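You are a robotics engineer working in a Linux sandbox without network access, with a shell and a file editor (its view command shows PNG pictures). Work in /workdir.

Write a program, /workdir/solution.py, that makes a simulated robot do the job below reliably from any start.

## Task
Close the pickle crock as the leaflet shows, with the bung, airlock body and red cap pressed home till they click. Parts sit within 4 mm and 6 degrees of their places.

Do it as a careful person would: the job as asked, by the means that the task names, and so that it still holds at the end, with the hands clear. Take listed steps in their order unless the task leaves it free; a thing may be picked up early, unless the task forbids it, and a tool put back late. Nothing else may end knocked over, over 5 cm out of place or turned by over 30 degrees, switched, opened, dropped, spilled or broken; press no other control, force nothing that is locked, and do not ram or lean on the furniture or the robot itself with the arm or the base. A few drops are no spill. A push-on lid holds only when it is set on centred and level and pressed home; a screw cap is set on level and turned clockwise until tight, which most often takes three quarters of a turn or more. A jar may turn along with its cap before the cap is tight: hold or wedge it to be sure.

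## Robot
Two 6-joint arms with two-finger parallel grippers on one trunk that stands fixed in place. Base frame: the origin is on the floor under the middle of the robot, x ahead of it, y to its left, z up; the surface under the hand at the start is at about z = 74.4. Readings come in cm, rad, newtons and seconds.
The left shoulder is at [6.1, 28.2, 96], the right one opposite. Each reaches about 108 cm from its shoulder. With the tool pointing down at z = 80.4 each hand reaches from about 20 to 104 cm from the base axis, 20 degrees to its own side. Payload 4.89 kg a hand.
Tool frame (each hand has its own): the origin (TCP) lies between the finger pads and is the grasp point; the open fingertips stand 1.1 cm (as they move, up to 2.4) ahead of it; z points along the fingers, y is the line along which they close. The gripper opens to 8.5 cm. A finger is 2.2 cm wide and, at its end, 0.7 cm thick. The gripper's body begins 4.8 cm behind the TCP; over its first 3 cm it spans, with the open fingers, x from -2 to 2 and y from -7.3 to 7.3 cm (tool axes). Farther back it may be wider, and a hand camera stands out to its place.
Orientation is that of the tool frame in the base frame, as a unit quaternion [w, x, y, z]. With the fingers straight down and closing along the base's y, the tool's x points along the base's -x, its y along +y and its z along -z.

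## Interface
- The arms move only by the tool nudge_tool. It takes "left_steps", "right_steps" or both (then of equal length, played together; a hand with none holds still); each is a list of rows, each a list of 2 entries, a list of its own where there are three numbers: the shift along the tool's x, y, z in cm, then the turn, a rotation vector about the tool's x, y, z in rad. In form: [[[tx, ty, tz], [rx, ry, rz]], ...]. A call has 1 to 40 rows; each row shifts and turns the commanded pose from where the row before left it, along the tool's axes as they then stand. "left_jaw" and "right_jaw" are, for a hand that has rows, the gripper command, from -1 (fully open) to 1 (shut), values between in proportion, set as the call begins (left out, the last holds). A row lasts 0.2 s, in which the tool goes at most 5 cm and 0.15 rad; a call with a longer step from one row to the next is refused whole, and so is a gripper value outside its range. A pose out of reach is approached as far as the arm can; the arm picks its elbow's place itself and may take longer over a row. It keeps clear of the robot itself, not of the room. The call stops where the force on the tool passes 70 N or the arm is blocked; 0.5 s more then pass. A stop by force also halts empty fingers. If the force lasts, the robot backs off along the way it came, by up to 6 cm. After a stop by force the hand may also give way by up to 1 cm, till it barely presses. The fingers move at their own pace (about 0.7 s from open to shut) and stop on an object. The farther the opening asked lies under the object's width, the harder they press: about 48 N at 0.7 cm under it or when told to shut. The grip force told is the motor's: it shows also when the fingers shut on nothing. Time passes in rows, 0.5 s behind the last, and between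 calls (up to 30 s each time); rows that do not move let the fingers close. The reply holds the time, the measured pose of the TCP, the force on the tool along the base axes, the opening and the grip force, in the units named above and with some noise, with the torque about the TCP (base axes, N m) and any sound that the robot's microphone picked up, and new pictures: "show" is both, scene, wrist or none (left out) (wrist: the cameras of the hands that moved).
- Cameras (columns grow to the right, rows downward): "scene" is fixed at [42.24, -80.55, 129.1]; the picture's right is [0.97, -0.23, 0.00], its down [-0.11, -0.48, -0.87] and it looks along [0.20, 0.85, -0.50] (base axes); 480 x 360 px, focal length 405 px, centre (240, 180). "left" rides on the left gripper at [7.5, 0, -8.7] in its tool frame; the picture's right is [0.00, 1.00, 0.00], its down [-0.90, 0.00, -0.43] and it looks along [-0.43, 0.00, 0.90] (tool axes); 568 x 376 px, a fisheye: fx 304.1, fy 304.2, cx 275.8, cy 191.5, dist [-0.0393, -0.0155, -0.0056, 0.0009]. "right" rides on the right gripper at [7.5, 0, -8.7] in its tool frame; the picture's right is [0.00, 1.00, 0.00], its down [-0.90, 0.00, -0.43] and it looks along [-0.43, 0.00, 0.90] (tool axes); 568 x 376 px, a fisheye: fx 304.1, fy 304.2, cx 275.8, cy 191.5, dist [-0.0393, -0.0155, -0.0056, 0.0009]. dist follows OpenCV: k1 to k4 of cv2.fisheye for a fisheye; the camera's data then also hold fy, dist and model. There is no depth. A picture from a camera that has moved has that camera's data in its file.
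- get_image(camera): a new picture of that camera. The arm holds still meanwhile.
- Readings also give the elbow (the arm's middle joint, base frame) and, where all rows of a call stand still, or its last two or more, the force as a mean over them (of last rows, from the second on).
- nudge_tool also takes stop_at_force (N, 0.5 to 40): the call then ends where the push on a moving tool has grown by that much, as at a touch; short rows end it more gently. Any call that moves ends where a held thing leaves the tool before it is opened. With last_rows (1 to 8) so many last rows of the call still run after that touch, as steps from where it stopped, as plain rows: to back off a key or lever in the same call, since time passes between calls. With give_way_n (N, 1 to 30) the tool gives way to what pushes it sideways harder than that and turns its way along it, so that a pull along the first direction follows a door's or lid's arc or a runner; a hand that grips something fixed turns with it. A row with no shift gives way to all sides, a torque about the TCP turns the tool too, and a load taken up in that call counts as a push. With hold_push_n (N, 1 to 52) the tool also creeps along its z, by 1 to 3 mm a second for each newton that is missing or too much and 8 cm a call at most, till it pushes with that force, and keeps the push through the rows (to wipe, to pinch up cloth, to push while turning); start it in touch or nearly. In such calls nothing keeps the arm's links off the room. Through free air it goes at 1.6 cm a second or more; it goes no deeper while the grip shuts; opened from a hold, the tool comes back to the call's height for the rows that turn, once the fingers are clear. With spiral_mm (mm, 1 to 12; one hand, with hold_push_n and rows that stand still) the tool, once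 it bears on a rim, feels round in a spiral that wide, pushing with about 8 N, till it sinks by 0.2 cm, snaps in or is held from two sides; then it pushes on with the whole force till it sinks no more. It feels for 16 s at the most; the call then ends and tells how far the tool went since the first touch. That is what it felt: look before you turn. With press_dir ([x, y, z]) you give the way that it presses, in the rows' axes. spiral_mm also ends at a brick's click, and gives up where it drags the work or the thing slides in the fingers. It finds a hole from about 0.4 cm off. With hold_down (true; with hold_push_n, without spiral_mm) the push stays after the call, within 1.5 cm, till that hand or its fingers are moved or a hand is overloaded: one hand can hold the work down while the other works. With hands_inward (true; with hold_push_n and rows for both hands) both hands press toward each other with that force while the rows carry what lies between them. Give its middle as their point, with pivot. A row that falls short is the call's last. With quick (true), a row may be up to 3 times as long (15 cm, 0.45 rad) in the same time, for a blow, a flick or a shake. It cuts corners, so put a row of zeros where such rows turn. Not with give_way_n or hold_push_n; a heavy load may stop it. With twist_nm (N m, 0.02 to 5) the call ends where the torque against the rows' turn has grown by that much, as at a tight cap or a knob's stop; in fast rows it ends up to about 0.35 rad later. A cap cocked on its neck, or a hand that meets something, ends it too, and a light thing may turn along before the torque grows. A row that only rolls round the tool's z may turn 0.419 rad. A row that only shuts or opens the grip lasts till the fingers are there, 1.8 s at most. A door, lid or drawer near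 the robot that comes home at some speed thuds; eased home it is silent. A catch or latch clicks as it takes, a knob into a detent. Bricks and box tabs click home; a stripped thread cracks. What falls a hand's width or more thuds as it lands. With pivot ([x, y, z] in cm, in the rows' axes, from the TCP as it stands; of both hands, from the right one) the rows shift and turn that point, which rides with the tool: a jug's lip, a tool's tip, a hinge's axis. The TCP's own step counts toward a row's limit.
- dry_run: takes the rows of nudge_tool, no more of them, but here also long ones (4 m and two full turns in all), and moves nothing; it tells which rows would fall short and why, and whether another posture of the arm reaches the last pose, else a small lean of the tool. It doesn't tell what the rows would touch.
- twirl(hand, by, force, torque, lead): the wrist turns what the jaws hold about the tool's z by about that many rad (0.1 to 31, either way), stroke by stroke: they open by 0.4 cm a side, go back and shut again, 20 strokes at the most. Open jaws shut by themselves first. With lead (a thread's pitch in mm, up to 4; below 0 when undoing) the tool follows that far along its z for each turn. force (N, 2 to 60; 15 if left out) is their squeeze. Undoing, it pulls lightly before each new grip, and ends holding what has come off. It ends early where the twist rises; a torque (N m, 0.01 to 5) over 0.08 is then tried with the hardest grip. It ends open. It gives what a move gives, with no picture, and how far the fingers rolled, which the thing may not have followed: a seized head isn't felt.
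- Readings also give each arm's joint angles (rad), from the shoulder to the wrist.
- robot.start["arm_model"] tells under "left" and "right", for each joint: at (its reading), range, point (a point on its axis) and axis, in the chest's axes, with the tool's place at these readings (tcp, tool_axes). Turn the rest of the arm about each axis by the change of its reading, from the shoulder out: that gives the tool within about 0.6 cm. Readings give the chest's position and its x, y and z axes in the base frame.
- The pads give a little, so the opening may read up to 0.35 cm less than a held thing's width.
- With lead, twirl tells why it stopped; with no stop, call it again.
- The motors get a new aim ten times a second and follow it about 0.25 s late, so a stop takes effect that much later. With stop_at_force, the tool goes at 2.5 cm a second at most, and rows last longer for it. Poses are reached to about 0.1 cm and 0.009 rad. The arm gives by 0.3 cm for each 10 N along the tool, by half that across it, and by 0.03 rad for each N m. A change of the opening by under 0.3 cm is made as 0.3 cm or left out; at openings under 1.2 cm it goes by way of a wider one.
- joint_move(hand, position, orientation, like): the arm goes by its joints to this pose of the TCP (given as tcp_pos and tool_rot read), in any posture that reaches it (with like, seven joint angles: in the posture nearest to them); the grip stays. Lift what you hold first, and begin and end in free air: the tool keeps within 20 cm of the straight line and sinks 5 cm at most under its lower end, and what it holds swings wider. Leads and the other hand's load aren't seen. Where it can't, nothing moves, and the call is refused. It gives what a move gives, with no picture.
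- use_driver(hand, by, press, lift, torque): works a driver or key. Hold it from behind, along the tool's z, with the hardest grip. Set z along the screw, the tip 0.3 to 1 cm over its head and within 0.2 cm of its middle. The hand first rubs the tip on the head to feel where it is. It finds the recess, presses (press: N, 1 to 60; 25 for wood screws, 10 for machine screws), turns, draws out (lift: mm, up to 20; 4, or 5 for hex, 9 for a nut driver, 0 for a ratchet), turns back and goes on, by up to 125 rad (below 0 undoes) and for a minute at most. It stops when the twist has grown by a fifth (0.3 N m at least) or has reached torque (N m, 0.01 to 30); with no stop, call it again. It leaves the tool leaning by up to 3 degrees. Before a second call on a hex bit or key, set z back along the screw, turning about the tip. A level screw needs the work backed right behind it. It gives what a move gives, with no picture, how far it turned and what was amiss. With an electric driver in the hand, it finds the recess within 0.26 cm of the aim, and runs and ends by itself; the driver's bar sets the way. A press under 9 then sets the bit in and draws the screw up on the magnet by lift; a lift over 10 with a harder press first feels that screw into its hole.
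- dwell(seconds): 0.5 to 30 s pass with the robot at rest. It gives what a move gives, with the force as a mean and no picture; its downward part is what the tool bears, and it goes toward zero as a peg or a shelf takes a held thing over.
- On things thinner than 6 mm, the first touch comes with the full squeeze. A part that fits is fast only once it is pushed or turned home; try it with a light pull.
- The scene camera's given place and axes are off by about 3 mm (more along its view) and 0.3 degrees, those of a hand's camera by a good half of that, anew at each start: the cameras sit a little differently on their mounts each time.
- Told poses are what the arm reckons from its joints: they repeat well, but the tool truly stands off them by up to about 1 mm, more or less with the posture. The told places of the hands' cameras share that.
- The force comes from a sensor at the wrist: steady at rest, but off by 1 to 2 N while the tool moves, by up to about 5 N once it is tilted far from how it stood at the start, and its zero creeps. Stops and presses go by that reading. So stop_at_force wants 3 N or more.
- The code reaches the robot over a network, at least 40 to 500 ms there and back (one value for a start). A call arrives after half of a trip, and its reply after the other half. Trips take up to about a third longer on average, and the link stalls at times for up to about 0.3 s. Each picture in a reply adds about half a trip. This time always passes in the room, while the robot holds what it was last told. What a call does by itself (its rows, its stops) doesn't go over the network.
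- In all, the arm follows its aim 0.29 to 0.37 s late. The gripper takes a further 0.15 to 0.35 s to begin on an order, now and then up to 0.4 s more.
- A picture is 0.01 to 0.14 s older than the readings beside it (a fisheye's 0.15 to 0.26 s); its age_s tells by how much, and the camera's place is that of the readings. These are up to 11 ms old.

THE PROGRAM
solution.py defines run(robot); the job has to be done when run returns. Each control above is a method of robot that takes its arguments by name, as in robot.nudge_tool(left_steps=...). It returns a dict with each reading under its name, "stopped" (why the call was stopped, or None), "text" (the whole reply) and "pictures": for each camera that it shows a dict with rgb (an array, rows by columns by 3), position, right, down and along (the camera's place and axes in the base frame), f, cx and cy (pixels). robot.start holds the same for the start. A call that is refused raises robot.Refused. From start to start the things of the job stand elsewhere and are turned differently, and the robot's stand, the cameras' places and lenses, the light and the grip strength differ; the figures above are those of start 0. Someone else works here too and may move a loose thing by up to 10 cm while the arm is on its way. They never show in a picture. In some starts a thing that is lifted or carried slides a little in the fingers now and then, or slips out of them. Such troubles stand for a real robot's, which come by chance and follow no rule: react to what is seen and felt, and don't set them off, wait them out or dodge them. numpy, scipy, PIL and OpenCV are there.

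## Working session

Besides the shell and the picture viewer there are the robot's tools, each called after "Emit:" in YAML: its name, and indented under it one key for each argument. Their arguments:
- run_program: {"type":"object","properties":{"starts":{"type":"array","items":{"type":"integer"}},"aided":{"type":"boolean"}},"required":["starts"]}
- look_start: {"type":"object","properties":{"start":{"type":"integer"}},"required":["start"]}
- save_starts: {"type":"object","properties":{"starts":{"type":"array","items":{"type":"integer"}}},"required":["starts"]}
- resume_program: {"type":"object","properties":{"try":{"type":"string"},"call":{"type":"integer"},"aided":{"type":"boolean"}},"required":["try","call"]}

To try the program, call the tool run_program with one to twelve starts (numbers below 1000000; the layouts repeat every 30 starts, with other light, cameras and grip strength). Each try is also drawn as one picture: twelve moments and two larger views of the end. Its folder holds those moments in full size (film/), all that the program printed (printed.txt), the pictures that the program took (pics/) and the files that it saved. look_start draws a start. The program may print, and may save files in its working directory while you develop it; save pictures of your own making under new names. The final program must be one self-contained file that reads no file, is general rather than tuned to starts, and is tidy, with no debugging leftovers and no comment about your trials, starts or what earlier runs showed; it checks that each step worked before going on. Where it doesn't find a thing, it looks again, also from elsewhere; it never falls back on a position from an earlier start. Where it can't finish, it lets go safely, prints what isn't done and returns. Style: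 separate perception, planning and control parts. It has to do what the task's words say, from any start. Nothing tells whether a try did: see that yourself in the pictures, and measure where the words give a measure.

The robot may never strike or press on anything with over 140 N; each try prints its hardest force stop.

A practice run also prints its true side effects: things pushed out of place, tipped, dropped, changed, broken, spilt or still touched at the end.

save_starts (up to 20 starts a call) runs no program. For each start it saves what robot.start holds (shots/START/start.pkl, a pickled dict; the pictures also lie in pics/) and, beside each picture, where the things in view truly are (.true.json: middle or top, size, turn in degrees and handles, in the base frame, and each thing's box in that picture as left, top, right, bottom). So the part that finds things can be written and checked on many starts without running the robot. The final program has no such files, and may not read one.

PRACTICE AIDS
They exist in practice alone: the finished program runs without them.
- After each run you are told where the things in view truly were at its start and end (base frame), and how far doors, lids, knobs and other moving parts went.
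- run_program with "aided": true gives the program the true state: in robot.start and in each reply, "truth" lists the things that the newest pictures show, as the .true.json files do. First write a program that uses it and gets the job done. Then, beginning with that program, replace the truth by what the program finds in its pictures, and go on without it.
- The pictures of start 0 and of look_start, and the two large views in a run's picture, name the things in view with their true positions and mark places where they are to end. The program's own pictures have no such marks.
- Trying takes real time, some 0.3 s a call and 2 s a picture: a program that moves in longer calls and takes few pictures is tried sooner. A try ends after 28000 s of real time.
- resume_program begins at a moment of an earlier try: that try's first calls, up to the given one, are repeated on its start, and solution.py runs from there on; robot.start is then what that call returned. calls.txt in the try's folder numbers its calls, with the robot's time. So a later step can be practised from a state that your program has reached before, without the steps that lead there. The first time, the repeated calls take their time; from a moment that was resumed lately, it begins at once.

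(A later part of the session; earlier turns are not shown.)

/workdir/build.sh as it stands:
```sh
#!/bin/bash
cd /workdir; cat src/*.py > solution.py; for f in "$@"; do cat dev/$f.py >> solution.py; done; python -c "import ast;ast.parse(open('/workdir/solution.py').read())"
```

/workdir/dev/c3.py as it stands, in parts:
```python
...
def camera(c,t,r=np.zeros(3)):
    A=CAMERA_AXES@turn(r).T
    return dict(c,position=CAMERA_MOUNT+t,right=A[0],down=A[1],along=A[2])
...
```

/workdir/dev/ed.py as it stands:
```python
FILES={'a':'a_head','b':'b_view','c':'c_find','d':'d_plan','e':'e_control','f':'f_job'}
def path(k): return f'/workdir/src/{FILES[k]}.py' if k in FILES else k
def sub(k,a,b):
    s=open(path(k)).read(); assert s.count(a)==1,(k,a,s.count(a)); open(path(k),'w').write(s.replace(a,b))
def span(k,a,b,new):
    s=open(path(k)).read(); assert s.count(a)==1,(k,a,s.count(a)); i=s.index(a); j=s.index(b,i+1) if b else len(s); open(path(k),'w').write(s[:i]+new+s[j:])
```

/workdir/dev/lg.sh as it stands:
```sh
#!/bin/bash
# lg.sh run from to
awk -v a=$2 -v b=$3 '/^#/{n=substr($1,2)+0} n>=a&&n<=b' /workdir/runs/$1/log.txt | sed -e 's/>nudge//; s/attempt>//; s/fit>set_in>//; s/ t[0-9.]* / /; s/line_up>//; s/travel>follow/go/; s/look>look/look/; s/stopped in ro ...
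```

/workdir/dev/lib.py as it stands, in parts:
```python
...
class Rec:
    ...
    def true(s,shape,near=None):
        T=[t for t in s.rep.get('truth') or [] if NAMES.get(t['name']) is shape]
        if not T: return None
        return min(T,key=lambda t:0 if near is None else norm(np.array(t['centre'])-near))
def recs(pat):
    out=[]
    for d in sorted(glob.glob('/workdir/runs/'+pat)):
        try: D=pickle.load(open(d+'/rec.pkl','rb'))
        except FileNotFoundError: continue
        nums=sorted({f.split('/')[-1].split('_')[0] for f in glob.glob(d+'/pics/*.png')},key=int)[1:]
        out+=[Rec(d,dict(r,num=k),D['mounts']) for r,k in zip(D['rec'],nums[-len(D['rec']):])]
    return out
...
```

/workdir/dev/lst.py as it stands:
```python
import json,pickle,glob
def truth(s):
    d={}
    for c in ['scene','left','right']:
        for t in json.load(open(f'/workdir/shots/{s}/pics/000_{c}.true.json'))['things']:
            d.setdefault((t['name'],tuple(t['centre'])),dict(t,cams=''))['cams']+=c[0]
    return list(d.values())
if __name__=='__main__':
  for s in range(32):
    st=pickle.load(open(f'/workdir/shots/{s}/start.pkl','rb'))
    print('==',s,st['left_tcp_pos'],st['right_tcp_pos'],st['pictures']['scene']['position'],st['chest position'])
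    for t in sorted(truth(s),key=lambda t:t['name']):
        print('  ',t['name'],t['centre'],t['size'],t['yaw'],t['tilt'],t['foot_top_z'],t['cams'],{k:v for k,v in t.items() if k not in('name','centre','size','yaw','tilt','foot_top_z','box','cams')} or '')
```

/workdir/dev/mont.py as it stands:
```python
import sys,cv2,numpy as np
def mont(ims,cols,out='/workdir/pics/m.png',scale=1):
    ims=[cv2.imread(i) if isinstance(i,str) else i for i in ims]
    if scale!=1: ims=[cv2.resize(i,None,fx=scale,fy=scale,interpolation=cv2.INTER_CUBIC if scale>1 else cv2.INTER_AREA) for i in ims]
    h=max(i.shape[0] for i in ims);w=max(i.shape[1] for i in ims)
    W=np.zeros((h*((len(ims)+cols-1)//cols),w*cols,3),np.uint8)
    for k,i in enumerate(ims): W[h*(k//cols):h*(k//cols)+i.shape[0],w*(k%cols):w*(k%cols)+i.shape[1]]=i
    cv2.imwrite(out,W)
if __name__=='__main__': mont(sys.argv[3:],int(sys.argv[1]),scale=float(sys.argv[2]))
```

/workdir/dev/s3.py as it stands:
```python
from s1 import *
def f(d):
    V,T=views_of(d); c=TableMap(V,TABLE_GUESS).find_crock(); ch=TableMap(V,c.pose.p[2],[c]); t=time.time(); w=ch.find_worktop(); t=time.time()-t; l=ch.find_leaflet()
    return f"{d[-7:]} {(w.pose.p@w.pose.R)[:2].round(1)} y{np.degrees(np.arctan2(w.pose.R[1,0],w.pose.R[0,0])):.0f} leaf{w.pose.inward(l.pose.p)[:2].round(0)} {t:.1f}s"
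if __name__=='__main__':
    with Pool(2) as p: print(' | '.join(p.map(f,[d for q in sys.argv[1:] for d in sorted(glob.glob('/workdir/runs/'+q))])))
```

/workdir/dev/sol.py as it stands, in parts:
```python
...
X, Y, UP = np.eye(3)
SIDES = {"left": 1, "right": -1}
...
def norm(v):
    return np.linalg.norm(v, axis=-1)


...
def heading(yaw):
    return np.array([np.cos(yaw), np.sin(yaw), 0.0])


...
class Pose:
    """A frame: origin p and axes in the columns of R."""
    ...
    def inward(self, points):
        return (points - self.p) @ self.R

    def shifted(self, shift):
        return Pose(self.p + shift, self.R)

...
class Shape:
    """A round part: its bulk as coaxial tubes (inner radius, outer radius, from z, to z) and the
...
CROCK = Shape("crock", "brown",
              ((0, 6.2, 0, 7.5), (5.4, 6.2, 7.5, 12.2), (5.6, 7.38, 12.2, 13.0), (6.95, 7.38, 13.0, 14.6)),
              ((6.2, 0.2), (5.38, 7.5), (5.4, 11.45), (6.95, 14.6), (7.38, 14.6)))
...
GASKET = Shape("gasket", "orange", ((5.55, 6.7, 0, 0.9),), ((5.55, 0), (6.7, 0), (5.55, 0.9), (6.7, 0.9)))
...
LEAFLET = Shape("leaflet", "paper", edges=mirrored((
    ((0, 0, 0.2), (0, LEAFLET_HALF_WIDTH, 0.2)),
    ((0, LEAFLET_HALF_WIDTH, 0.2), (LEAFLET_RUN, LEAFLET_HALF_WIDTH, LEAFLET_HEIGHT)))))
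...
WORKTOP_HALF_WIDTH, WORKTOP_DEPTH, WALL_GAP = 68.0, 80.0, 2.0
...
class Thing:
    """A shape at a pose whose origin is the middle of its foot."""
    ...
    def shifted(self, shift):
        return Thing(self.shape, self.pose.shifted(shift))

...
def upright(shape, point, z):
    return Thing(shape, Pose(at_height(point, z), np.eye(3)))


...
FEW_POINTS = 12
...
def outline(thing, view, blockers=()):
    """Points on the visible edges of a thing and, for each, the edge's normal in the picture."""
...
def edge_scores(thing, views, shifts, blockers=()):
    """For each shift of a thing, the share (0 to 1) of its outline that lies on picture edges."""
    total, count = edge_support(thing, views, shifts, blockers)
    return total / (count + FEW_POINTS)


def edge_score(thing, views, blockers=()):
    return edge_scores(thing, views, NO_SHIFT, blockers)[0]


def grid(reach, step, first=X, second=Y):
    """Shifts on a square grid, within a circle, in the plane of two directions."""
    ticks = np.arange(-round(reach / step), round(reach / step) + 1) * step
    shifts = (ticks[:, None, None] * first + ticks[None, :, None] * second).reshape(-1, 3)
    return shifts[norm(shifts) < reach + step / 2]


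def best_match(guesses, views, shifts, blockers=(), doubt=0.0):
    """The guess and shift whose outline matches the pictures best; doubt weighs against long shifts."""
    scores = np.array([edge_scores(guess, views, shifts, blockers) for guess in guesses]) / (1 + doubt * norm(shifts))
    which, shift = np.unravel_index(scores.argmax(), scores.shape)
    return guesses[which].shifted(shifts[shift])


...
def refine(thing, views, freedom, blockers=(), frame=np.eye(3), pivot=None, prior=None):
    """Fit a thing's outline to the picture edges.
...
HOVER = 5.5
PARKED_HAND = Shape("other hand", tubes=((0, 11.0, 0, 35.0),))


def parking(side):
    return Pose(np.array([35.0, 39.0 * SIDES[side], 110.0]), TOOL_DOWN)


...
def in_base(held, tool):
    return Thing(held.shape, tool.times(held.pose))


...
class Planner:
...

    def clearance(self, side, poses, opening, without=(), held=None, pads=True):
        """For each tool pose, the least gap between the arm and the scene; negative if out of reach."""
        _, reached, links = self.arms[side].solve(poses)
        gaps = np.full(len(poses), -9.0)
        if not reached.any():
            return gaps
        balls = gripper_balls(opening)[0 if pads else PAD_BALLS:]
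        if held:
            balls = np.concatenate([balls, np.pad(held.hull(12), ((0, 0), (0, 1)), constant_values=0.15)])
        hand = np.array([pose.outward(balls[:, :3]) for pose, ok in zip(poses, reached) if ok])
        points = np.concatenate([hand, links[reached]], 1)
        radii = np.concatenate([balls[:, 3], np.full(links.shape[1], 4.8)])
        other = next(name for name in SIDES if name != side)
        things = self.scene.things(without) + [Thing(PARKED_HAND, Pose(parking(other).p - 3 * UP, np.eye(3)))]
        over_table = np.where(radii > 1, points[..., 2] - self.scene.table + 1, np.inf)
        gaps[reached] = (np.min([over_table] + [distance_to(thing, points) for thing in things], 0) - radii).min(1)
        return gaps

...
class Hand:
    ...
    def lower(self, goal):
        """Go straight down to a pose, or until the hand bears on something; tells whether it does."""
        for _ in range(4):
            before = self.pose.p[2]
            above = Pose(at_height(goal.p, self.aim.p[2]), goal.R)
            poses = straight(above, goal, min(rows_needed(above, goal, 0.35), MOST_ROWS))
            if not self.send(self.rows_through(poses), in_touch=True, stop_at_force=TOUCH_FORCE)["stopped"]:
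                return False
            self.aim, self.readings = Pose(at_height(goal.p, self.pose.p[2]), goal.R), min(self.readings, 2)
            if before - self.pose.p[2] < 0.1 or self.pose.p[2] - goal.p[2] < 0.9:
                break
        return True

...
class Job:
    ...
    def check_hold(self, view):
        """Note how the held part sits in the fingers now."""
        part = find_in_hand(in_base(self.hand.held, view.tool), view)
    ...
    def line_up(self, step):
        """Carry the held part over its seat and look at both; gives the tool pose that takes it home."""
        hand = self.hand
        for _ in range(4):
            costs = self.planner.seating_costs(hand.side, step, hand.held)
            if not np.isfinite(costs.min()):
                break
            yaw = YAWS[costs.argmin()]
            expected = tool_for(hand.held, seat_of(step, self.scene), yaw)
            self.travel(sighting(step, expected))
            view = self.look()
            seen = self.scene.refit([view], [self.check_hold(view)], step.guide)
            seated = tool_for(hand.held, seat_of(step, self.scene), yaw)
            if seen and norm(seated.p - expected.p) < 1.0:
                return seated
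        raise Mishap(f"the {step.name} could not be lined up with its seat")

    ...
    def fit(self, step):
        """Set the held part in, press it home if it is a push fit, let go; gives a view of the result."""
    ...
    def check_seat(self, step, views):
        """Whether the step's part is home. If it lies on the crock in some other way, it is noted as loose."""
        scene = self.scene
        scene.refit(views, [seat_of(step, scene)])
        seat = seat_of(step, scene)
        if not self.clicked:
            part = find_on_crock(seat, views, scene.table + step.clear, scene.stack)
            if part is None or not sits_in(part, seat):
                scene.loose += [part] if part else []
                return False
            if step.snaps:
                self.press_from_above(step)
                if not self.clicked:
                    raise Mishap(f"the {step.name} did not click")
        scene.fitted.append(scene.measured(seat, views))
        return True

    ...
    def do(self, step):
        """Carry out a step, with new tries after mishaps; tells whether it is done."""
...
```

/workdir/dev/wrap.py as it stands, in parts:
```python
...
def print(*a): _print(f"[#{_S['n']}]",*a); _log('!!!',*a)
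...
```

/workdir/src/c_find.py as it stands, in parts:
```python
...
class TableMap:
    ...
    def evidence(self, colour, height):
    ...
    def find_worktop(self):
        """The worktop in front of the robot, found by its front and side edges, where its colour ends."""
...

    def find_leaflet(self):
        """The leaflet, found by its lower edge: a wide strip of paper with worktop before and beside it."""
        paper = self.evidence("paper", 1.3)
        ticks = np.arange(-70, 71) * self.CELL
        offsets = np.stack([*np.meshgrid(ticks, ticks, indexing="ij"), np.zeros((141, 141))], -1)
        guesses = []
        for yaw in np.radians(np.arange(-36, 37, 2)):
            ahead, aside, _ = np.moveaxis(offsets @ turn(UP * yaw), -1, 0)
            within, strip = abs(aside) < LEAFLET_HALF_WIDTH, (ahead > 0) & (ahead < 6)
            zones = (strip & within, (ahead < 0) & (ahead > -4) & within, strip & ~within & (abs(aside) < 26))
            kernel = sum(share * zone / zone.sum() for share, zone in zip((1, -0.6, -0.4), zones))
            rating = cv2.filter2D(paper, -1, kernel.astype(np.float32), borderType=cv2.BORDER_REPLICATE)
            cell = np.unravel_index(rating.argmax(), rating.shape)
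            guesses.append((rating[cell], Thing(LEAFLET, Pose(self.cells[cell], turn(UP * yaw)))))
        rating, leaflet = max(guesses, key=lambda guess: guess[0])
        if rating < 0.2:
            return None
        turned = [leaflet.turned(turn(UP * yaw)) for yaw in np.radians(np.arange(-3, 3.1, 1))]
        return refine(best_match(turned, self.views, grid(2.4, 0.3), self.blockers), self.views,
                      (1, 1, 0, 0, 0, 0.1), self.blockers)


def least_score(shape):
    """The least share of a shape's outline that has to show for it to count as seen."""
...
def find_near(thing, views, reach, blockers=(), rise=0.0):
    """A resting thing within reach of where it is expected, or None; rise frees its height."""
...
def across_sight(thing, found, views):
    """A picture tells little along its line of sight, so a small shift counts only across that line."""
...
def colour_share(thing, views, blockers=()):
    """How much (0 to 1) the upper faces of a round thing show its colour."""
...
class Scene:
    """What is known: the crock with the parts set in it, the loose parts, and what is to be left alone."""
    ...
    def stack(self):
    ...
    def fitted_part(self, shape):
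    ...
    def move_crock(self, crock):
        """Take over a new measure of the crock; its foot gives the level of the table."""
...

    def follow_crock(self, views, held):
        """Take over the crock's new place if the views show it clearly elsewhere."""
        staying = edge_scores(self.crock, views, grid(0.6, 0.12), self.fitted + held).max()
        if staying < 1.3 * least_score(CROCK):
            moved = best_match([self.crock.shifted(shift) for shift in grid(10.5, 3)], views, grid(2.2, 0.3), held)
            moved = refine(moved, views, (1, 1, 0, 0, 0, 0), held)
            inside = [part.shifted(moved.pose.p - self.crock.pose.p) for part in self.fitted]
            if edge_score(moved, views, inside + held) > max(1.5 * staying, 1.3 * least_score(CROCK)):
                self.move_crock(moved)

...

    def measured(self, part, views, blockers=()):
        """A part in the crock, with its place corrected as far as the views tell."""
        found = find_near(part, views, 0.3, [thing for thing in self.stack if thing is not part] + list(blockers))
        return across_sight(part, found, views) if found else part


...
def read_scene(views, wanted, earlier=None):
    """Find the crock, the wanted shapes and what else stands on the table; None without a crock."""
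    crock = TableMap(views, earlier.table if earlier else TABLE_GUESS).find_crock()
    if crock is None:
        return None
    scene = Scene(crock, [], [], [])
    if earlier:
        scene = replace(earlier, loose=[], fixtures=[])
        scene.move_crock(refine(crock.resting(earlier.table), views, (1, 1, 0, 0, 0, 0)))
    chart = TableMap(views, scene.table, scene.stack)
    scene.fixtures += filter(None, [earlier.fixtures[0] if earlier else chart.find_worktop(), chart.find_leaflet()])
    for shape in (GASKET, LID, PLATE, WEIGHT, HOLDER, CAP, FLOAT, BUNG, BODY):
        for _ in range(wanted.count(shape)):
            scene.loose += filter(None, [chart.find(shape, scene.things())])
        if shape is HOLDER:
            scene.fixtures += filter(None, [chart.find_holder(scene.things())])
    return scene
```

```bash
cd /workdir/dev && python - <<'E'
from ed import *
sub('c','''    def find_leaflet(self):''','''    def find_leaflet(self, worktop):''')
sub('c','''            cell = np.unravel_index(rating.argmax(), rating.shape)
            guesses.append((rating[cell], Thing(LEAFLET''','''            cell = np.unravel_index((rating * rear).argmax(), rating.shape)
            guesses.append((rating[cell], Thing(LEAFLET''')
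sub('c','''        paper = self.evidence("paper", 1.3)
''','''        paper = self.evidence("paper", 1.3)
        ahead, aside, _ = np.moveaxis(worktop.pose.inward(self.cells), -1, 0)
        rear = (ahead > WORKTOP_DEPTH / 2) & (ahead < WORKTOP_DEPTH) & (abs(aside) < WORKTOP_HALF_WIDTH / 2)
''')
sub('c','''    scene.fixtures += filter(None, [earlier.fixtures[0] if earlier else chart.find_worktop(), chart.find_leaflet()])
''','''    worktop = earlier.fixtures[0] if earlier else chart.find_worktop()
    scene.fixtures += filter(None, [worktop, chart.find_leaflet(worktop)])
''')
span('c','    def follow_crock(self','    def measured(self','''    def crock_elsewhere(self, view, held):
        """The crock's best match within the distance that it may have been moved, with its score."""
        guesses = [self.crock.shifted(shift) for shift in grid(10.5, 3)]
        crock = refine(best_match(guesses, [view], grid(2.2, 0.2), held), [view], (1, 1, 0, 0, 0, 0), held)
        inside = [part.shifted(crock.pose.p - self.crock.pose.p) for part in self.fitted]
        return crock, edge_score(crock, [view], inside + held)

    def follow_crock(self, views, held):
        """Take over the crock's new place if the views show it clearly elsewhere; tells whether they do."""
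        staying = 0
        for view in views:
            doubt = 0.02 * norm(view.camera.p - self.crock.middle)
            shifts = grid(doubt, doubt / 10, view.camera.R[:, 0], view.camera.R[:, 1])
            staying = max(staying, edge_scores(self.crock, [view], shifts, self.fitted + held).max())
        if staying < 1.5 * least_score(CROCK):
            crock, score = max((self.crock_elsewhere(view, held) for view in views), key=lambda fit: fit[1])
            if score > 1.4 * max(staying, least_score(CROCK)):
                self.move_crock(crock)
                return True
        return False

    def refit(self, views, blockers, guide=CROCK):
        """Measure the crock, and the guiding part in it, from close by; tells whether either was seen.

        While the crock is bare, enough of it shows to tell its distance too.
        """
        bare = self.fitted_part(GASKET) is None
        crock = find_near(self.crock, views, 1.2, self.fitted + blockers, rise=0.2 * bare)
        if crock:
            self.move_crock(crock if bare else across_sight(self.crock, crock, views))
        part = self.fitted_part(guide)
        found = part and self.measured(part, views, blockers)
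        if found:
            self.fitted[self.fitted.index(part)] = found
        return bool(crock or found)

''')
sub('c','''        """A part in the crock, with its place corrected as far as the views tell."""''','''        """A part in the crock, with its place corrected as far as the views tell; None if they don't show it."""''')
sub('c','return across_sight(part, found, views) if found else part','return found and across_sight(part, found, views)')
sub('f','scene.fitted.append(scene.measured(seat, views))','scene.fitted.append(scene.measured(seat, views) or seat)')
sub('f','''            seen = self.scene.refit([view], [self.check_hold(view)], step.guide)
''','''            held = [self.check_hold(view)]
            self.scene.follow_crock([view], held)
            seen = self.scene.refit([view], held, step.guide)
''')
sub('c','''clearly elsewhere; tells whether they do."""''','''clearly elsewhere."""''')
sub('c','''                self.move_crock(crock)
                return True
        return False
''','''                self.move_crock(crock)
''')
sub('e','''            if before - self.pose.p[2] < 0.1 or self.pose.p[2] - goal.p[2] < 0.9:''','''            if before - self.pose.p[2] < 0.12:''')
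sub('e','''until the hand bears on something; tells whether it does."""''','''until the hand stops twice at one height; tells whether it bears."""''')
sub('s3.py','ch.find_leaflet()','ch.find_leaflet(w)')
E
cat > c1.py <<'E'
from lib import *
from multiprocessing import Pool
import collections
def f(d):
    out=[]; rng=np.random.default_rng(1)
    for r in recs(d.split('/')[-1]):
        if 'survey' in r.who or r.n>210 or 'search' in r.who: continue
        t=r.true(CROCK)
        if not t: continue
        V=[r.view(),r.view('scene')]; held=[in_base(r.held,V[0].tool)] if r.held else []
        for tag in ('stay','moved'):
            sc=Scene(r.stack[0],r.stack[1:],[],[]); true=upright(CROCK,t['centre'],r.table)
            sc.move_crock(true.shifted(heading(rng.uniform(0,7))*rng.uniform(4,10)*(tag=='moved')))
            if tag=='moved' and rng.random()<.6: continue
            b=sc.crock
            sc.follow_crock(V,held)
            if 'line_up' in r.who: sc.follow_crock(V[:1],held)
            e=norm(sc.crock.middle-true.middle)
            out.append((tag,'line' if 'line_up' in r.who else 'pick' if 'pick' in r.who else 'other',r.step,'ok' if e<.3 else 'rough' if e<2.8 and tag=='moved' else 'missed' if sc.crock is b else 'WRONG',d[-11:],r.n,round(e,1)))
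    return out
if __name__=='__main__':
    with Pool(2) as p: O=sum(p.map(f,[d for q in sys.argv[1:] for d in sorted(glob.glob('/workdir/runs/'+q))]),[])
    print(sorted(collections.Counter((o[0],o[1],o[3]) for o in O).items()))
    print([o for o in O if o[3]=='WRONG'])
    print(collections.Counter((o[1],o[2]) for o in O if o[3]=='missed'))
E
time python c1.py '013*'; ./lg.sh 013_start5 401 401 200;  ./lg.sh 013_start15 199 200 200
```

```text
[(('moved', 'line', 'missed'), 2), (('moved', 'line', 'ok'), 43), (('moved', 'other', 'missed'), 7), (('moved', 'other', 'ok'), 47), (('moved', 'other', 'rough'), 11), (('moved', 'pick', 'WRONG'), 2), (('moved', 'pick', 'missed'), 12), (('moved', 'pick', 'ok'), 25), (('moved', 'pick', 'rough'), 12), (('stay', 'line', 'ok'), 118), (('stay', 'other', 'ok'), 158), (('stay', 'pick', 'WRONG'), 1), (('stay', 'pick', 'ok'), 106)]
[('moved', 'pick', 'airlock body', 'WRONG', '013_start18', 109, np.float64(13.8)), ('stay', 'pick', 'second weight', 'WRONG', '013_start23', 39, np.float64(6.2)), ('moved', 'pick', 'second weight', 'WRONG', '013_start23', 39, np.float64(6.2))]
Counter({('other', 'airlock body'): 6, ('pick', 'second weight'): 5, ('pick', 'lid'): 2, ('pick', 'gasket'): 2, ('pick', 'bung'): 1, ('other', 'brine plate'): 1, ('line', 'first weight'): 1, ('pick', 'red cap'): 1, ('line', 'airlock body'): 1, ('pick', 'airlock body'): 1})
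#401 r again>search>look_at>go n16 [93.37, -40.74, 107.68] F [-2.2, 0.1, 0.2] w 8.48 0.1 
!!! Looking again: the right hand did not get where it was sent (fell short).
#199 l again>search>look_at>look n2 [91.5, 26.97, 95.28] F [-1.2, -0.5, 0.8] w 8.51 0.1 
#200 l again>search>look_at>go n34 [19.9, -32.0, 107.04] F [-0.8, -0.1, -0.7] w 8.51 0.1 REACH 
!!! Looking again: the left hand did not get where it was sent (fell short).
real	2m8.608s
user	3m29.326s
sys	0m4.254s
```

```bash
cd /workdir/dev && cat > c2.py <<'E'
from lib import *
from multiprocessing import Pool
def f(d):
    out=[]
    for r in recs(d.split('/')[-1]):
        if 'pick' not in r.who or r.n>210: continue
        t=r.true(CROCK)
        if not t: continue
        sc=Scene(r.stack[0],r.stack[1:],[],[]); true=upright(CROCK,t['centre'],r.table); sc.move_crock(true)
        for k,v in enumerate([r.view(),r.view('scene')]):
            c,s=sc.crock_elsewhere(v,[]); 
            out.append((k,norm(c.middle-true.middle)<2.8,s,colour_share(c,[v]),len(outline(c,v)[0])))
    return out
if __name__=='__main__':
    with Pool(2) as p: O=np.array(sum(p.map(f,sorted(glob.glob('/workdir/runs/013*'))),[]),float)
    for k in (0,1):
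        for g in (1,0):
            a=O[(O[:,0]==k)&(O[:,1]==g)]; print(k,g,len(a),np.percentile(a[:,2],[0,10,25,50,90,97,100]).round(2),np.percentile(a[:,3],[0,10,50,90,100]).round(2))
    print(O[(O[:,1]==0)&(O[:,2]>.22)])
E
python c2.py
```

```text
0 1 56 [0.   0.2  0.31 0.4  0.57 0.61 0.63] [0. 0. 0. 0. 0.]
0 0 51 [0.   0.   0.   0.   0.14 0.2  0.3 ] [0.   0.   0.   0.   0.13]
1 1 90 [0.14 0.19 0.22 0.27 0.38 0.41 0.42] [0.   0.09 0.38 0.51 0.65]
1 0 17 [0.1  0.11 0.18 0.19 0.23 0.25 0.26] [0.   0.   0.27 0.38 0.43]
[[  1.      0.      0.261   0.267 293.   ]
 [  0.      0.      0.257   0.      7.   ]
 [  1.      0.      0.243   0.    294.   ]
 [  0.      0.      0.3     0.      7.   ]]
```

```bash
cd /workdir/dev && python - <<'E'
from ed import *
sub('c','''        return crock, edge_score(crock, [view], inside + held)
''','''        return crock, edge_score(crock, [view], inside + held) * (len(outline(crock, view)[0]) > 2 * FEW_POINTS)
''')
sub('d','''PARKED_HAND = Shape("other hand", tubes=((0, 11.0, 0, 35.0),))
''','''PARKED_HAND = Shape("other hand", tubes=((0, 11.0, 0, 35.0),))
TRUNK = Shape("trunk", tubes=((0, 17.0, 0, 130.0),))
''')
sub('d','''        other = next(name for name in SIDES if name != side)
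        things = self.scene.things(without) + [Thing(PARKED_HAND, Pose(parking(other).p - 3 * UP, np.eye(3)))]
''','''        things = self.scene.things(without) + self.own_body(side)
''')
sub('d','''    def clearance(self, side''','''    def own_body(self, side):
        """What a working arm has to keep clear of: the trunk, and the other arm's shoulder and parked hand."""
        other = next(name for name in SIDES if name != side)
        shoulder, hand = self.arms[other].base * self.arms[other].mirror, parking(other).p
        return [upright(TRUNK, np.zeros(3), 0), upright(TRUNK, shoulder, 0), upright(PARKED_HAND, hand, hand[2] - 3)]

    def clearance(self, side''')
E
cd .. && ./build.sh wrap
```

```text
(no output)
```

Emit:
run_program:
  starts: [5,15,16,19,22,26,28,29,4,1]
  aided: true

```text
start 5: the program ran to its end; ended at 430 s after 166 calls; force stops 0; side effects: none; picture: runs/014_start5/film.png
truly, at the start (base frame, cm): pickle crock middle [66.2, -10.8, 82.0], turned 107.0 degrees; brine plate middle [67.1, 14.9, 77.2], turned -49.0 degrees; crock weight middle [58.0, 27.8, 75.5], turned 64.0 degrees; crock weight middle [70.0, 43.8, 75.5], turned 165.0 degrees; crock gasket middle [85.7, 27.6, 75.1], turned 25.0 degrees; crock lid middle [89.9, -15.3, 76.1], turned -79.0 degrees; airlock float middle [79.9, 14.0, 76.3], turned 107.0 degrees; rubber bung middle [62.0, -23.9, 75.9], turned 102.0 degrees; airlock body middle [92.7, -30.5, 76.4], turned 62.0 degrees; airlock cap middle [68.7, -42.8, 75.4], turned 116.0 degrees; airlock holder middle [82.1, -29.0, 75.9], turned -84.0 degrees
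truly, at the end (base frame, cm): pickle crock middle [66.2, -10.8, 82.0], turned 107.0 degrees; crock gasket middle [66.3, -10.7, 88.1], turned -6.0 degrees; crock lid middle [66.3, -10.9, 90.0], turned -79.0 degrees; airlock float middle [66.3, -10.9, 95.6], turned 89.0 degrees; rubber bung middle [66.3, -10.9, 91.5], turned 88.0 degrees; airlock body middle [66.3, -10.9, 94.4], turned -32.0 degrees; airlock cap middle [66.3, -10.9, 97.8], turned 146.0 degrees
[#166] The crock is closed.

start 15: the program ran to its end; ended at 353 s after 168 calls; force stops 0; side effects: none; picture: runs/014_start15/film.png
truly, at the start (base frame, cm): pickle crock middle [72.3, -13.4, 82.2], turned -99.0 degrees; brine plate middle [60.0, 7.2, 77.4], turned 159.0 degrees; crock weight middle [65.8, 24.7, 75.7], turned -147.0 degrees; crock weight middle [80.3, 16.7, 75.7], turned 88.0 degrees; crock gasket middle [86.5, 1.9, 75.3], turned -99.0 degrees; crock lid middle [80.2, -35.9, 76.3], turned -94.0 degrees; airlock float middle [59.0, -22.9, 76.5], turned 8.0 degrees; rubber bung middle [51.8, -12.6, 76.1], turned -118.0 degrees; airlock body middle [50.2, -22.4, 76.6], turned -168.0 degrees; airlock cap middle [38.4, -29.2, 75.6], turned 115.0 degrees; airlock holder middle [65.2, -44.1, 76.1], turned -103.0 degrees
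truly, at the end (base frame, cm): pickle crock middle [72.3, -13.4, 82.2], turned -99.0 degrees; brine plate middle [72.4, -13.3, 84.9], turned 144.0 degrees; crock weight middle [72.3, -13.3, 85.4], turned -177.0 degrees; crock weight middle [72.3, -13.3, 83.7], turned 75.0 degrees; crock gasket middle [72.3, -13.2, 88.3], turned -115.0 degrees; crock lid middle [72.3, -13.4, 90.2], turned -79.0 degrees; airlock float middle [72.3, -13.3, 95.8], turned 23.0 degrees; rubber bung middle [72.3, -13.4, 91.7], turned -119.0 degrees; airlock body middle [72.3, -13.4, 94.6], turned -150.0 degrees; airlock cap middle [72.3, -13.4, 98.0], turned 130.0 degrees
[#168] The crock is closed.

start 16: the program ran to its end; ended at 412 s after 194 calls; force stops 0; side effects: none; picture: runs/014_start16/film.png
truly, at the start (base frame, cm): pickle crock middle [61.5, 8.4, 81.5], turned -115.0 degrees; brine plate middle [83.2, 5.2, 76.7], turned -90.0 degrees; crock weight middle [63.1, 31.6, 75.0], turned -51.0 degrees; crock weight middle [90.2, 31.5, 75.0], turned 77.0 degrees; crock gasket middle [84.1, 19.9, 74.6], turned -97.0 degrees; crock lid middle [74.1, -12.5, 75.6], turned -8.0 degrees; airlock float middle [51.4, -7.4, 75.8], turned 145.0 degrees; rubber bung middle [40.0, -19.3, 75.4], turned 15.0 degrees; airlock body middle [57.1, -27.7, 75.9], turned -49.0 degrees; airlock cap middle [60.3, -10.3, 74.9], turned -54.0 degrees; airlock holder middle [68.2, -29.5, 75.4], turned -96.0 degrees
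truly, at the end (base frame, cm): pickle crock middle [61.6, 8.3, 81.5], turned -115.0 degrees; crock lid middle [61.7, 8.4, 89.5], turned 7.0 degrees; airlock float middle [61.7, 8.4, 95.1], turned 146.0 degrees; rubber bung middle [61.7, 8.4, 91.0], turned 75.0 degrees; airlock body middle [61.7, 8.4, 93.9], turned -136.0 degrees; airlock cap middle [61.7, 8.4, 97.3], turned -39.0 degrees
[#93] Looking again: the fingers did not get hold of the bung.
[#194] The crock is closed.

start 19: the program ran to its end; ended at 380 s after 169 calls; force stops 0; side effects: none; picture: runs/014_start19/film.png
truly, at the start (base frame, cm): pickle crock middle [80.6, -2.8, 80.6], turned -93.0 degrees; brine plate middle [75.0, 18.0, 75.8], turned -144.0 degrees; crock weight middle [52.3, 17.3, 74.1], turned 6.0 degrees; crock weight middle [75.2, 35.1, 74.1], turned -101.0 degrees; crock gasket middle [91.8, 14.5, 73.7], turned -11.0 degrees; crock lid middle [94.4, -22.7, 74.7], turned -91.0 degrees; airlock float middle [53.2, -17.2, 74.9], turned 58.0 degrees; rubber bung middle [60.3, -9.1, 74.5], turned -136.0 degrees; airlock body middle [61.1, -17.9, 75.0], turned -167.0 degrees; airlock cap middle [75.6, -19.1, 74.0], turned -27.0 degrees; airlock holder middle [80.5, -33.9, 74.5], turned -90.0 degrees
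truly, at the end (base frame, cm): pickle crock middle [80.7, -2.8, 80.6], turned -93.0 degrees; brine plate middle [80.6, -2.7, 83.3], turned -25.0 degrees; crock weight middle [80.7, -2.7, 82.1], turned -10.0 degrees; crock weight middle [80.7, -2.8, 83.8], turned -131.0 degrees; crock gasket middle [80.7, -2.7, 86.7], turned -27.0 degrees; crock lid middle [80.8, -2.7, 88.6], turned -76.0 degrees; airlock float middle [80.9, -2.7, 94.2], turned 59.0 degrees; rubber bung middle [80.8, -2.7, 90.2], turned -166.0 degrees; airlock body middle [80.8, -2.7, 93.0], turned -152.0 degrees; airlock cap middle [80.9, -2.7, 96.4], turned -27.0 degrees
[#169] The crock is closed.

start 22: the program ran to its end; ended at 847 s after 352 calls; force stops 0; side effects: none; picture: runs/014_start22/film.png
truly, at the start (base frame, cm): pickle crock middle [64.1, 12.2, 81.9], turned -99.0 degrees; brine plate middle [52.5, 28.2, 77.1], turned 100.0 degrees; crock weight middle [84.1, 52.6, 75.5], turned -25.0 degrees; crock weight middle [71.6, 49.9, 75.5], turned 76.0 degrees; crock gasket middle [82.9, 35.4, 75.1], turned 1.0 degrees; crock lid middle [91.4, 13.2, 76.1], turned -64.0 degrees; airlock float middle [69.9, 27.5, 76.2], turned -107.0 degrees; rubber bung middle [96.2, -2.0, 75.9], turned -2.0 degrees; airlock body middle [79.1, 3.6, 76.4], turned -172.0 degrees; airlock cap middle [55.1, -6.9, 75.3], turned -18.0 degrees; airlock holder middle [83.6, -4.9, 75.8], turned -77.0 degrees
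truly, at the end (base frame, cm): pickle crock middle [64.1, 12.1, 81.9], turned -99.0 degrees; crock lid middle [64.3, 12.0, 90.0], turned -64.0 degrees; airlock float middle [69.9, 27.5, 76.2], turned -107.0 degrees; rubber bung middle [64.3, 12.0, 91.5], turned 10.0 degrees; airlock body middle [75.2, 10.9, 76.4], turned 9.0 degrees; airlock cap middle [55.1, -6.9, 75.3], turned -18.0 degrees
[#43] Looking again: the weight slipped out of the fingers.
[#60] Looking again: the weight slipped out of the fingers.
[#189] Looking again: the left hand did not get where it was sent (stopped in row 3 (left hand): the held thing left the tool; the commanded pose is now the measured one).
[#201] Looking again: the left hand did not get where it was sent (stopped in row 3 (left hand): the held thing left the tool; the commanded pose is now the measured one).
[#213] Looking again: the left hand did not get where it was sent (stopped in row 3 (left hand): the held thing left the tool; the commanded pose is now the measured one).
[#225] Looking again: the left hand did not get where it was sent (stopped in row 3 (left hand): the held thing left the tool; the commanded pose is now the measured one).
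[#237] Looking again: the left hand did not get where it was sent (stopped in row 3 (left hand): the held thing left the tool; the commanded pose is now the measured one).
[#249] Looking again: the airlock body did not click.
[#261] Looking again: the left hand did not get where it was sent (stopped in row 3 (left hand): the held thing left the tool; the commanded pose is now the measured one).
[#273] Looking again: the left hand did not get where it was sent (stopped in row 3 (left hand): the held thing left the tool; the commanded pose is now the measured one).
[#285] Looking again: the left hand did not get where it was sent (stopped in row 3 (left hand): the held thing left the tool; the commanded pose is now the measured one).
[#297] Looking again: the left hand did not get where it was sent (stopped in row 3 (left hand): the held thing left the tool; the commanded pose is now the measured one).
[#309] Looking again: the left hand did not get where it was sent (stopped in row 3 (left hand): the held thing left the tool; the commanded pose is now the measured one).
[#323] Looking again: neither hand can take the airlock body where it lies.
[#337] Looking again: neither hand can take the airlock body where it lies.
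[#351] Looking again: neither hand can take the airlock body where it lies.
[#352] Not done: airlock body, float, red cap.

start 26: the program ran to its end; ended at 402 s after 184 calls; force stops 0; side effects: none; picture: runs/014_start26/film.png
truly, at the start (base frame, cm): pickle crock middle [76.9, 3.6, 81.2], turned -168.0 degrees; brine plate middle [52.8, 18.9, 76.4], turned -2.0 degrees; crock weight middle [62.2, 45.8, 74.8], turned -4.0 degrees; crock weight middle [70.2, 20.9, 74.8], turned -174.0 degrees; crock gasket middle [83.8, 29.0, 74.4], turned -111.0 degrees; crock lid middle [75.4, -17.8, 75.4], turned 7.0 degrees; airlock float middle [60.7, -40.5, 75.5], turned 174.0 degrees; rubber bung middle [60.1, 0.0, 75.2], turned 66.0 degrees; airlock body middle [92.7, -8.0, 75.7], turned 7.0 degrees; airlock cap middle [50.2, -10.6, 74.6], turned -62.0 degrees; airlock holder middle [74.5, -31.1, 75.1], turned -90.0 degrees
truly, at the end (base frame, cm): pickle crock middle [76.9, 3.6, 81.2], turned -168.0 degrees; brine plate middle [76.9, 3.5, 83.9], turned -2.0 degrees; crock weight middle [76.9, 3.4, 84.5], turned -35.0 degrees; crock weight middle [77.0, 3.4, 82.8], turned 171.0 degrees; crock gasket middle [76.9, 3.7, 87.4], turned -126.0 degrees; crock lid middle [77.0, 3.7, 89.3], turned -38.0 degrees; airlock float middle [77.1, 3.7, 94.9], turned -143.0 degrees; rubber bung middle [77.0, 3.7, 90.8], turned 66.0 degrees; airlock body middle [77.0, 3.7, 93.6], turned -133.0 degrees; airlock cap middle [77.0, 3.7, 97.1], turned -47.0 degrees
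[#184] The crock is closed.

start 28: the program ran to its end; ended at 446 s after 194 calls; force stops 0; side effects: none; picture: runs/014_start28/film.png
truly, at the start (base frame, cm): pickle crock middle [70.3, 9.7, 81.4], turned -83.0 degrees; brine plate middle [51.2, 22.2, 76.6], turned 128.0 degrees; crock weight middle [65.3, 24.6, 74.9], turned -19.0 degrees; crock weight middle [52.5, 37.6, 74.9], turned -150.0 degrees; crock gasket middle [71.9, 41.4, 74.5], turned 33.0 degrees; crock lid middle [78.5, -7.5, 75.5], turned 97.0 degrees; airlock float middle [57.0, 11.5, 75.7], turned -50.0 degrees; rubber bung middle [82.2, 11.6, 75.3], turned -34.0 degrees; airlock body middle [87.9, -27.6, 75.8], turned -51.0 degrees; airlock cap middle [63.2, -11.3, 74.8], turned -96.0 degrees; airlock holder middle [77.9, -20.1, 75.3], turned -80.0 degrees
truly, at the end (base frame, cm): pickle crock middle [70.3, 9.8, 81.4], turned -83.0 degrees; crock gasket middle [70.4, 9.9, 87.5], turned 4.0 degrees; crock lid middle [70.5, 9.9, 89.4], turned 113.0 degrees; airlock float middle [70.5, 9.8, 95.0], turned -49.0 degrees; rubber bung middle [70.5, 9.9, 90.9], turned -16.0 degrees; airlock body middle [70.5, 9.9, 93.8], turned -134.0 degrees; airlock cap middle [70.5, 9.9, 97.2], turned -80.0 degrees
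[#194] The crock is closed.

start 29: the program ran to its end; ended at 448 s after 198 calls; force stops 0; side effects: none; picture: runs/014_start29/film.png
truly, at the start (base frame, cm): pickle crock middle [74.2, -6.4, 81.4], turned 17.0 degrees; brine plate middle [53.4, -1.4, 76.6], turned -147.0 degrees; crock weight middle [59.4, 14.1, 75.0], turned -88.0 degrees; crock weight middle [59.8, 38.4, 75.0], turned -82.0 degrees; crock gasket middle [78.0, 12.0, 74.6], turned -89.0 degrees; crock lid middle [84.4, -23.2, 75.6], turned -88.0 degrees; airlock float middle [89.0, -10.4, 75.7], turned -88.0 degrees; rubber bung middle [59.0, -44.6, 75.4], turned -67.0 degrees; airlock body middle [58.9, -13.6, 75.9], turned 24.0 degrees; airlock cap middle [63.4, -27.7, 74.8], turned 85.0 degrees; airlock holder middle [72.2, -38.0, 75.3], turned -85.0 degrees
truly, at the end (base frame, cm): pickle crock middle [74.2, -6.4, 81.4], turned 17.0 degrees; brine plate middle [74.1, -6.5, 84.1], turned -102.0 degrees; crock weight middle [74.0, -6.6, 84.7], turned -101.0 degrees; crock weight middle [74.1, -6.6, 83.0], turned -128.0 degrees; crock gasket middle [74.3, -6.3, 87.6], turned -105.0 degrees; crock lid middle [74.3, -6.4, 89.5], turned -73.0 degrees; airlock float middle [74.3, -6.4, 95.1], turned 167.0 degrees; rubber bung middle [74.3, -6.4, 91.0], turned -36.0 degrees; airlock body middle [74.3, -6.4, 93.9], turned -151.0 degrees; airlock cap middle [74.3, -6.4, 97.3], turned 96.0 degrees
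[#28] Looking again: the weight slipped out of the fingers.
[#80] Looking again: the gasket slipped out of the fingers.
[#198] The crock is closed.

start 4: the program ran to its end; ended at 424 s after 179 calls; force stops 0; side effects: none; picture: runs/014_start4/film.png
truly, at the start (base frame, cm): pickle crock middle [66.9, -12.3, 80.8], turned -99.0 degrees; brine plate middle [58.9, 7.4, 76.0], turned 16.0 degrees; crock weight middle [89.8, 15.1, 74.4], turned 67.0 degrees; crock weight middle [67.0, 19.7, 74.4], turned 14.0 degrees; crock gasket middle [88.4, 1.4, 74.0], turned -101.0 degrees; crock lid middle [81.9, -46.3, 75.0], turned -5.0 degrees; airlock float middle [52.2, -12.5, 75.1], turned -23.0 degrees; rubber bung middle [55.0, -40.0, 74.8], turned 24.0 degrees; airlock body middle [77.4, -25.4, 75.3], turned 179.0 degrees; airlock cap middle [57.9, -25.9, 74.2], turned -18.0 degrees; airlock holder middle [68.0, -45.0, 74.7], turned -99.0 degrees
truly, at the end (base frame, cm): pickle crock middle [66.9, -12.3, 80.8], turned -99.0 degrees; brine plate middle [66.7, -12.3, 83.5], turned 1.0 degrees; crock weight middle [66.6, -12.4, 84.1], turned 66.0 degrees; crock weight middle [66.8, -12.4, 82.4], turned -1.0 degrees; crock gasket middle [66.9, -12.1, 87.0], turned -131.0 degrees; crock lid middle [67.0, -12.3, 88.9], turned 26.0 degrees; airlock float middle [67.0, -12.3, 94.4], turned -49.0 degrees; rubber bung middle [67.0, -12.3, 90.4], turned 55.0 degrees; airlock body middle [67.0, -12.3, 93.2], turned -151.0 degrees; airlock cap middle [67.0, -12.3, 96.7], turned -2.0 degrees
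[#43] Looking again: the weight slipped out of the fingers.
[#179] The crock is closed.

start 1: the program ran to its end; ended at 369 s after 162 calls; force stops 0; side effects: none; picture: runs/014_start1/film.png
truly, at the start (base frame, cm): pickle crock middle [82.8, 29.0, 81.3], turned -90.0 degrees; brine plate middle [59.7, 16.4, 76.5], turned 105.0 degrees; crock weight middle [66.3, 63.6, 74.8], turned 137.0 degrees; crock weight middle [48.3, 38.7, 74.8], turned -89.0 degrees; crock gasket middle [74.1, 48.8, 74.4], turned -75.0 degrees; crock lid middle [94.6, 12.2, 75.4], turned -70.0 degrees; airlock float middle [80.4, 5.4, 75.6], turned 178.0 degrees; rubber bung middle [95.1, 39.8, 75.2], turned -57.0 degrees; airlock body middle [72.4, 11.3, 75.7], turned -127.0 degrees; airlock cap middle [68.3, -11.1, 74.7], turned -180.0 degrees; airlock holder middle [87.7, -4.0, 75.2], turned -76.0 degrees
truly, at the end (base frame, cm): pickle crock middle [82.8, 28.9, 81.3], turned -89.0 degrees; crock lid middle [82.7, 28.9, 89.3], turned -54.0 degrees; airlock float middle [82.7, 28.8, 94.9], turned -169.0 degrees; rubber bung middle [82.7, 28.9, 90.8], turned -43.0 degrees; airlock body middle [82.7, 28.9, 93.7], turned -166.0 degrees; airlock cap middle [82.7, 28.9, 97.1], turned -150.0 degrees
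[#162] The crock is closed.
```

```bash
cd /workdir/dev && ./lg.sh 014_start22 146 190 135 | sed 's/F \[[^]]*\] //'
```

```text
#146 r lower n4 [64.21, 12.12, 95.74] w 3.31 32.5 foot[ 0.12 0. 17.43]
#147 r lower n7 [64.22, 12.01, 94.51] w 3.35 33.4 TOUCH5 foot[ 0.12 -0.11 16.2 ]
#148 r lower n4 [64.23, 12.03, 94.46] w 3.35 32.6 TOUCH4 foot[ 0.14 -0.09 16.15]
#149 r fit>press_home>push n2 [64.23, 12.03, 94.46] w 3.35 58.8 foot[ 0.14 -0.09 16.15]
#150 r fit>press_home>push n8 {'hold_push_n': 15.0} [64.2, 12.04, 94.31] w 3.35 59.0 foot[ 0.11 -0.07 16. ]
#151 r fit>press_home>push n8 {'hold_push_n': 28.0} [64.22, 12.04, 93.91] w 3.35 58.9 snap foot[ 0.15 -0.07 15.6 ]
#152 r fit>let_go n2 [64.27, 12.05, 93.89] w 4.32 0.1 
#153 r fit>rise n6 [64.19, 12.06, 98.57] w 4.32 0.0 
#154 r fit>follow n1 [64.22, 12.07, 98.61] w 8.52 0.0 
#155 r fit>look n2 [64.22, 12.07, 98.61] w 8.52 0.0 
 near crock@[64.05 12.11 81.89] lean0 ERR[-0.05 -0.09 -0.01] tt0 moved[0.02 0.02 0. ] sc0.48
 near bung@[64.23 12.03 91.44] lean0 ERR[ 0.03 -0.07 -0.06] tt0 moved[ 0.1 -0.03 0. ] sc0.54
#156 r inspect>look_at>go n9 [80.73, 2.33, 85.67] w 8.52 0.0 
#157 r inspect>look_at>look n2 [80.69, 2.32, 85.68] w 8.52 0.0 
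#158 r inspect>look_at>go n14 [80.15, 0.2, 85.71] w 8.52 0.0 
#159 r inspect>look_at>look n2 [80.15, 0.21, 85.71] w 8.52 0.0 
#160 r pick>change_hand>park>go n22 [34.88, -38.99, 110.05] w 8.52 0.0 
#161 l pick>go n22 [79.2, 3.28, 83.08] w 5.12 0.0 
#162 l pick>look n2 [79.21, 3.29, 83.1] w 5.12 0.1 
 near airlock body@[79.38 1.72 76.34] lean90 ERR[ 0.28 -1.88 -0.06] tt90 moved[-0.03 0.16 0. ] sc0.30
#163 l pick>move n2 [79.2, 3.41, 81.56] w 5.12 0.0 
#164 l pick>lower n12 [79.19, 3.42, 77.56] w 5.12 0.1 
#165 l pick>take n2 [79.18, 3.43, 77.55] w 3.41 59.8 
#166 l pick>rise n6 [79.15, 3.42, 83.09] w 3.41 59.1 
#167 l go n25 [65.28, 12.69, 99.97] w 3.41 59.7 foot[ 0.16 -0.03 20.07]
#168 l look n2 [65.28, 12.66, 99.99] w 3.41 59.6 foot[ 0.17 -0.08 20.09]
 in_hand airlock body@[64.23 12.05 98.27] lean0 ERR[ 0.03 0.05 -1.93] tt179 moved[ 0. -0. 0.] sc0.35
 near None expected crock@[64.05 12.11 81.89] lean0 ERR[-0.05 -0.09 -0.01] tt0
 near bung@[64.28 12.12 91.44] lean0 ERR[ 0.08 0.02 -0.06] tt0 moved[0.07 0.1 0. ] sc0.35
#169 l move n1 [65.39, 12.75, 99.68] w 3.41 59.4 foot[ 0.28 0.01 19.78]
#170 l lower n4 [65.32, 12.76, 98.61] w 3.41 59.5 foot[ 0.21 0.02 18.71]
#171 l lower n10 [65.34, 12.69, 96.09] w 3.41 59.3 TOUCH10 foot[ 0.27 0.01 16.17]
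#172 l lower n2 [65.34, 12.69, 96.09] w 3.41 59.1 TOUCH2 foot[ 0.27 0.01 16.17]
#173 l fit>press_home>push n8 {'hold_push_n': 15.0} [65.34, 12.71, 96.08] w 3.41 60.0 foot[ 0.27 0. 16.17]
#174 l fit>press_home>push n8 {'hold_push_n': 28.0} [65.35, 12.71, 96.07] w 3.41 59.3 foot[ 0.27 -0.01 16.16]
#175 l fit>press_home>push n8 {'hold_push_n': 40.0} [65.36, 12.72, 96.07] w 3.41 59.4 foot[ 0.27 -0. 16.16]
#176 l fit>press_home>push n8 {'hold_push_n': 52.0} [65.37, 12.72, 96.06] w 3.41 59.4 foot[ 0.26 -0. 16.15]
#177 l fit>ease_aside n5 [65.12, 12.69, 96.99] w 3.41 59.2 foot[ 0.05 0. 17.07]
#178 l fit>let_go n2 [65.12, 12.69, 97.0] w 4.49 0.0 
#179 l fit>rise n5 [65.15, 12.69, 102.41] w 4.49 0.0 
#180 l fit>follow n1 [65.28, 12.69, 101.54] w 8.48 0.1 
#181 l fit>look n2 [65.28, 12.69, 101.55] w 8.48 0.1 
 near crock@[64.04 12.15 81.89] lean0 ERR[-0.06 -0.05 -0.01] tt0 moved[-0.01 0.04 0. ] sc0.52
 on_crock airlock body@[64.17 12.09 94.37] lean0 ERR[ 0.07 -0.01 -1.93] tt180 off[-0.1 -0.06 0.09] sc0.43 col0.97
#182 l check_seat>press_from_above>go n12 [64.3, 12.19, 103.27] w 2.44 0.1 
#183 l check_seat>press_from_above>lower n11 [64.32, 12.16, 100.31] w 2.44 0.2 TOUCH11 
#184 l check_seat>press_from_above>lower n3 [64.31, 12.15, 100.31] w 2.44 0.1 TOUCH3 
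#185 l check_seat>press_from_above>press_home>push n8 {'hold_push_n': 15.0} [64.31, 12.14, 100.28] w 2.48 1.5 
#186 l check_seat>press_from_above>press_home>push n8 {'hold_push_n': 28.0} [64.32, 12.16, 100.27] w 2.31 3.1 
#187 l check_seat>press_from_above>press_home>push n8 {'hold_push_n': 40.0} [64.33, 12.17, 100.25] w 2.37 5.5 
#188 l check_seat>press_from_above>press_home>push n8 {'hold_push_n': 52.0} [64.35, 12.16, 100.24] w 2.41 7.7 
#189 l check_seat>press_from_above>rise n4 [64.23, 12.18, 101.25] w 2.2 0.1 stopped in row 3 (left hand): the held t
!!! Looking again: the left hand did not get where it was sent (stopped in row 3 (left hand): the held thing left the tool; the command
#190 l again>look_at>go n4 [64.2, 12.18, 108.34] w 8.52 0.0 
```

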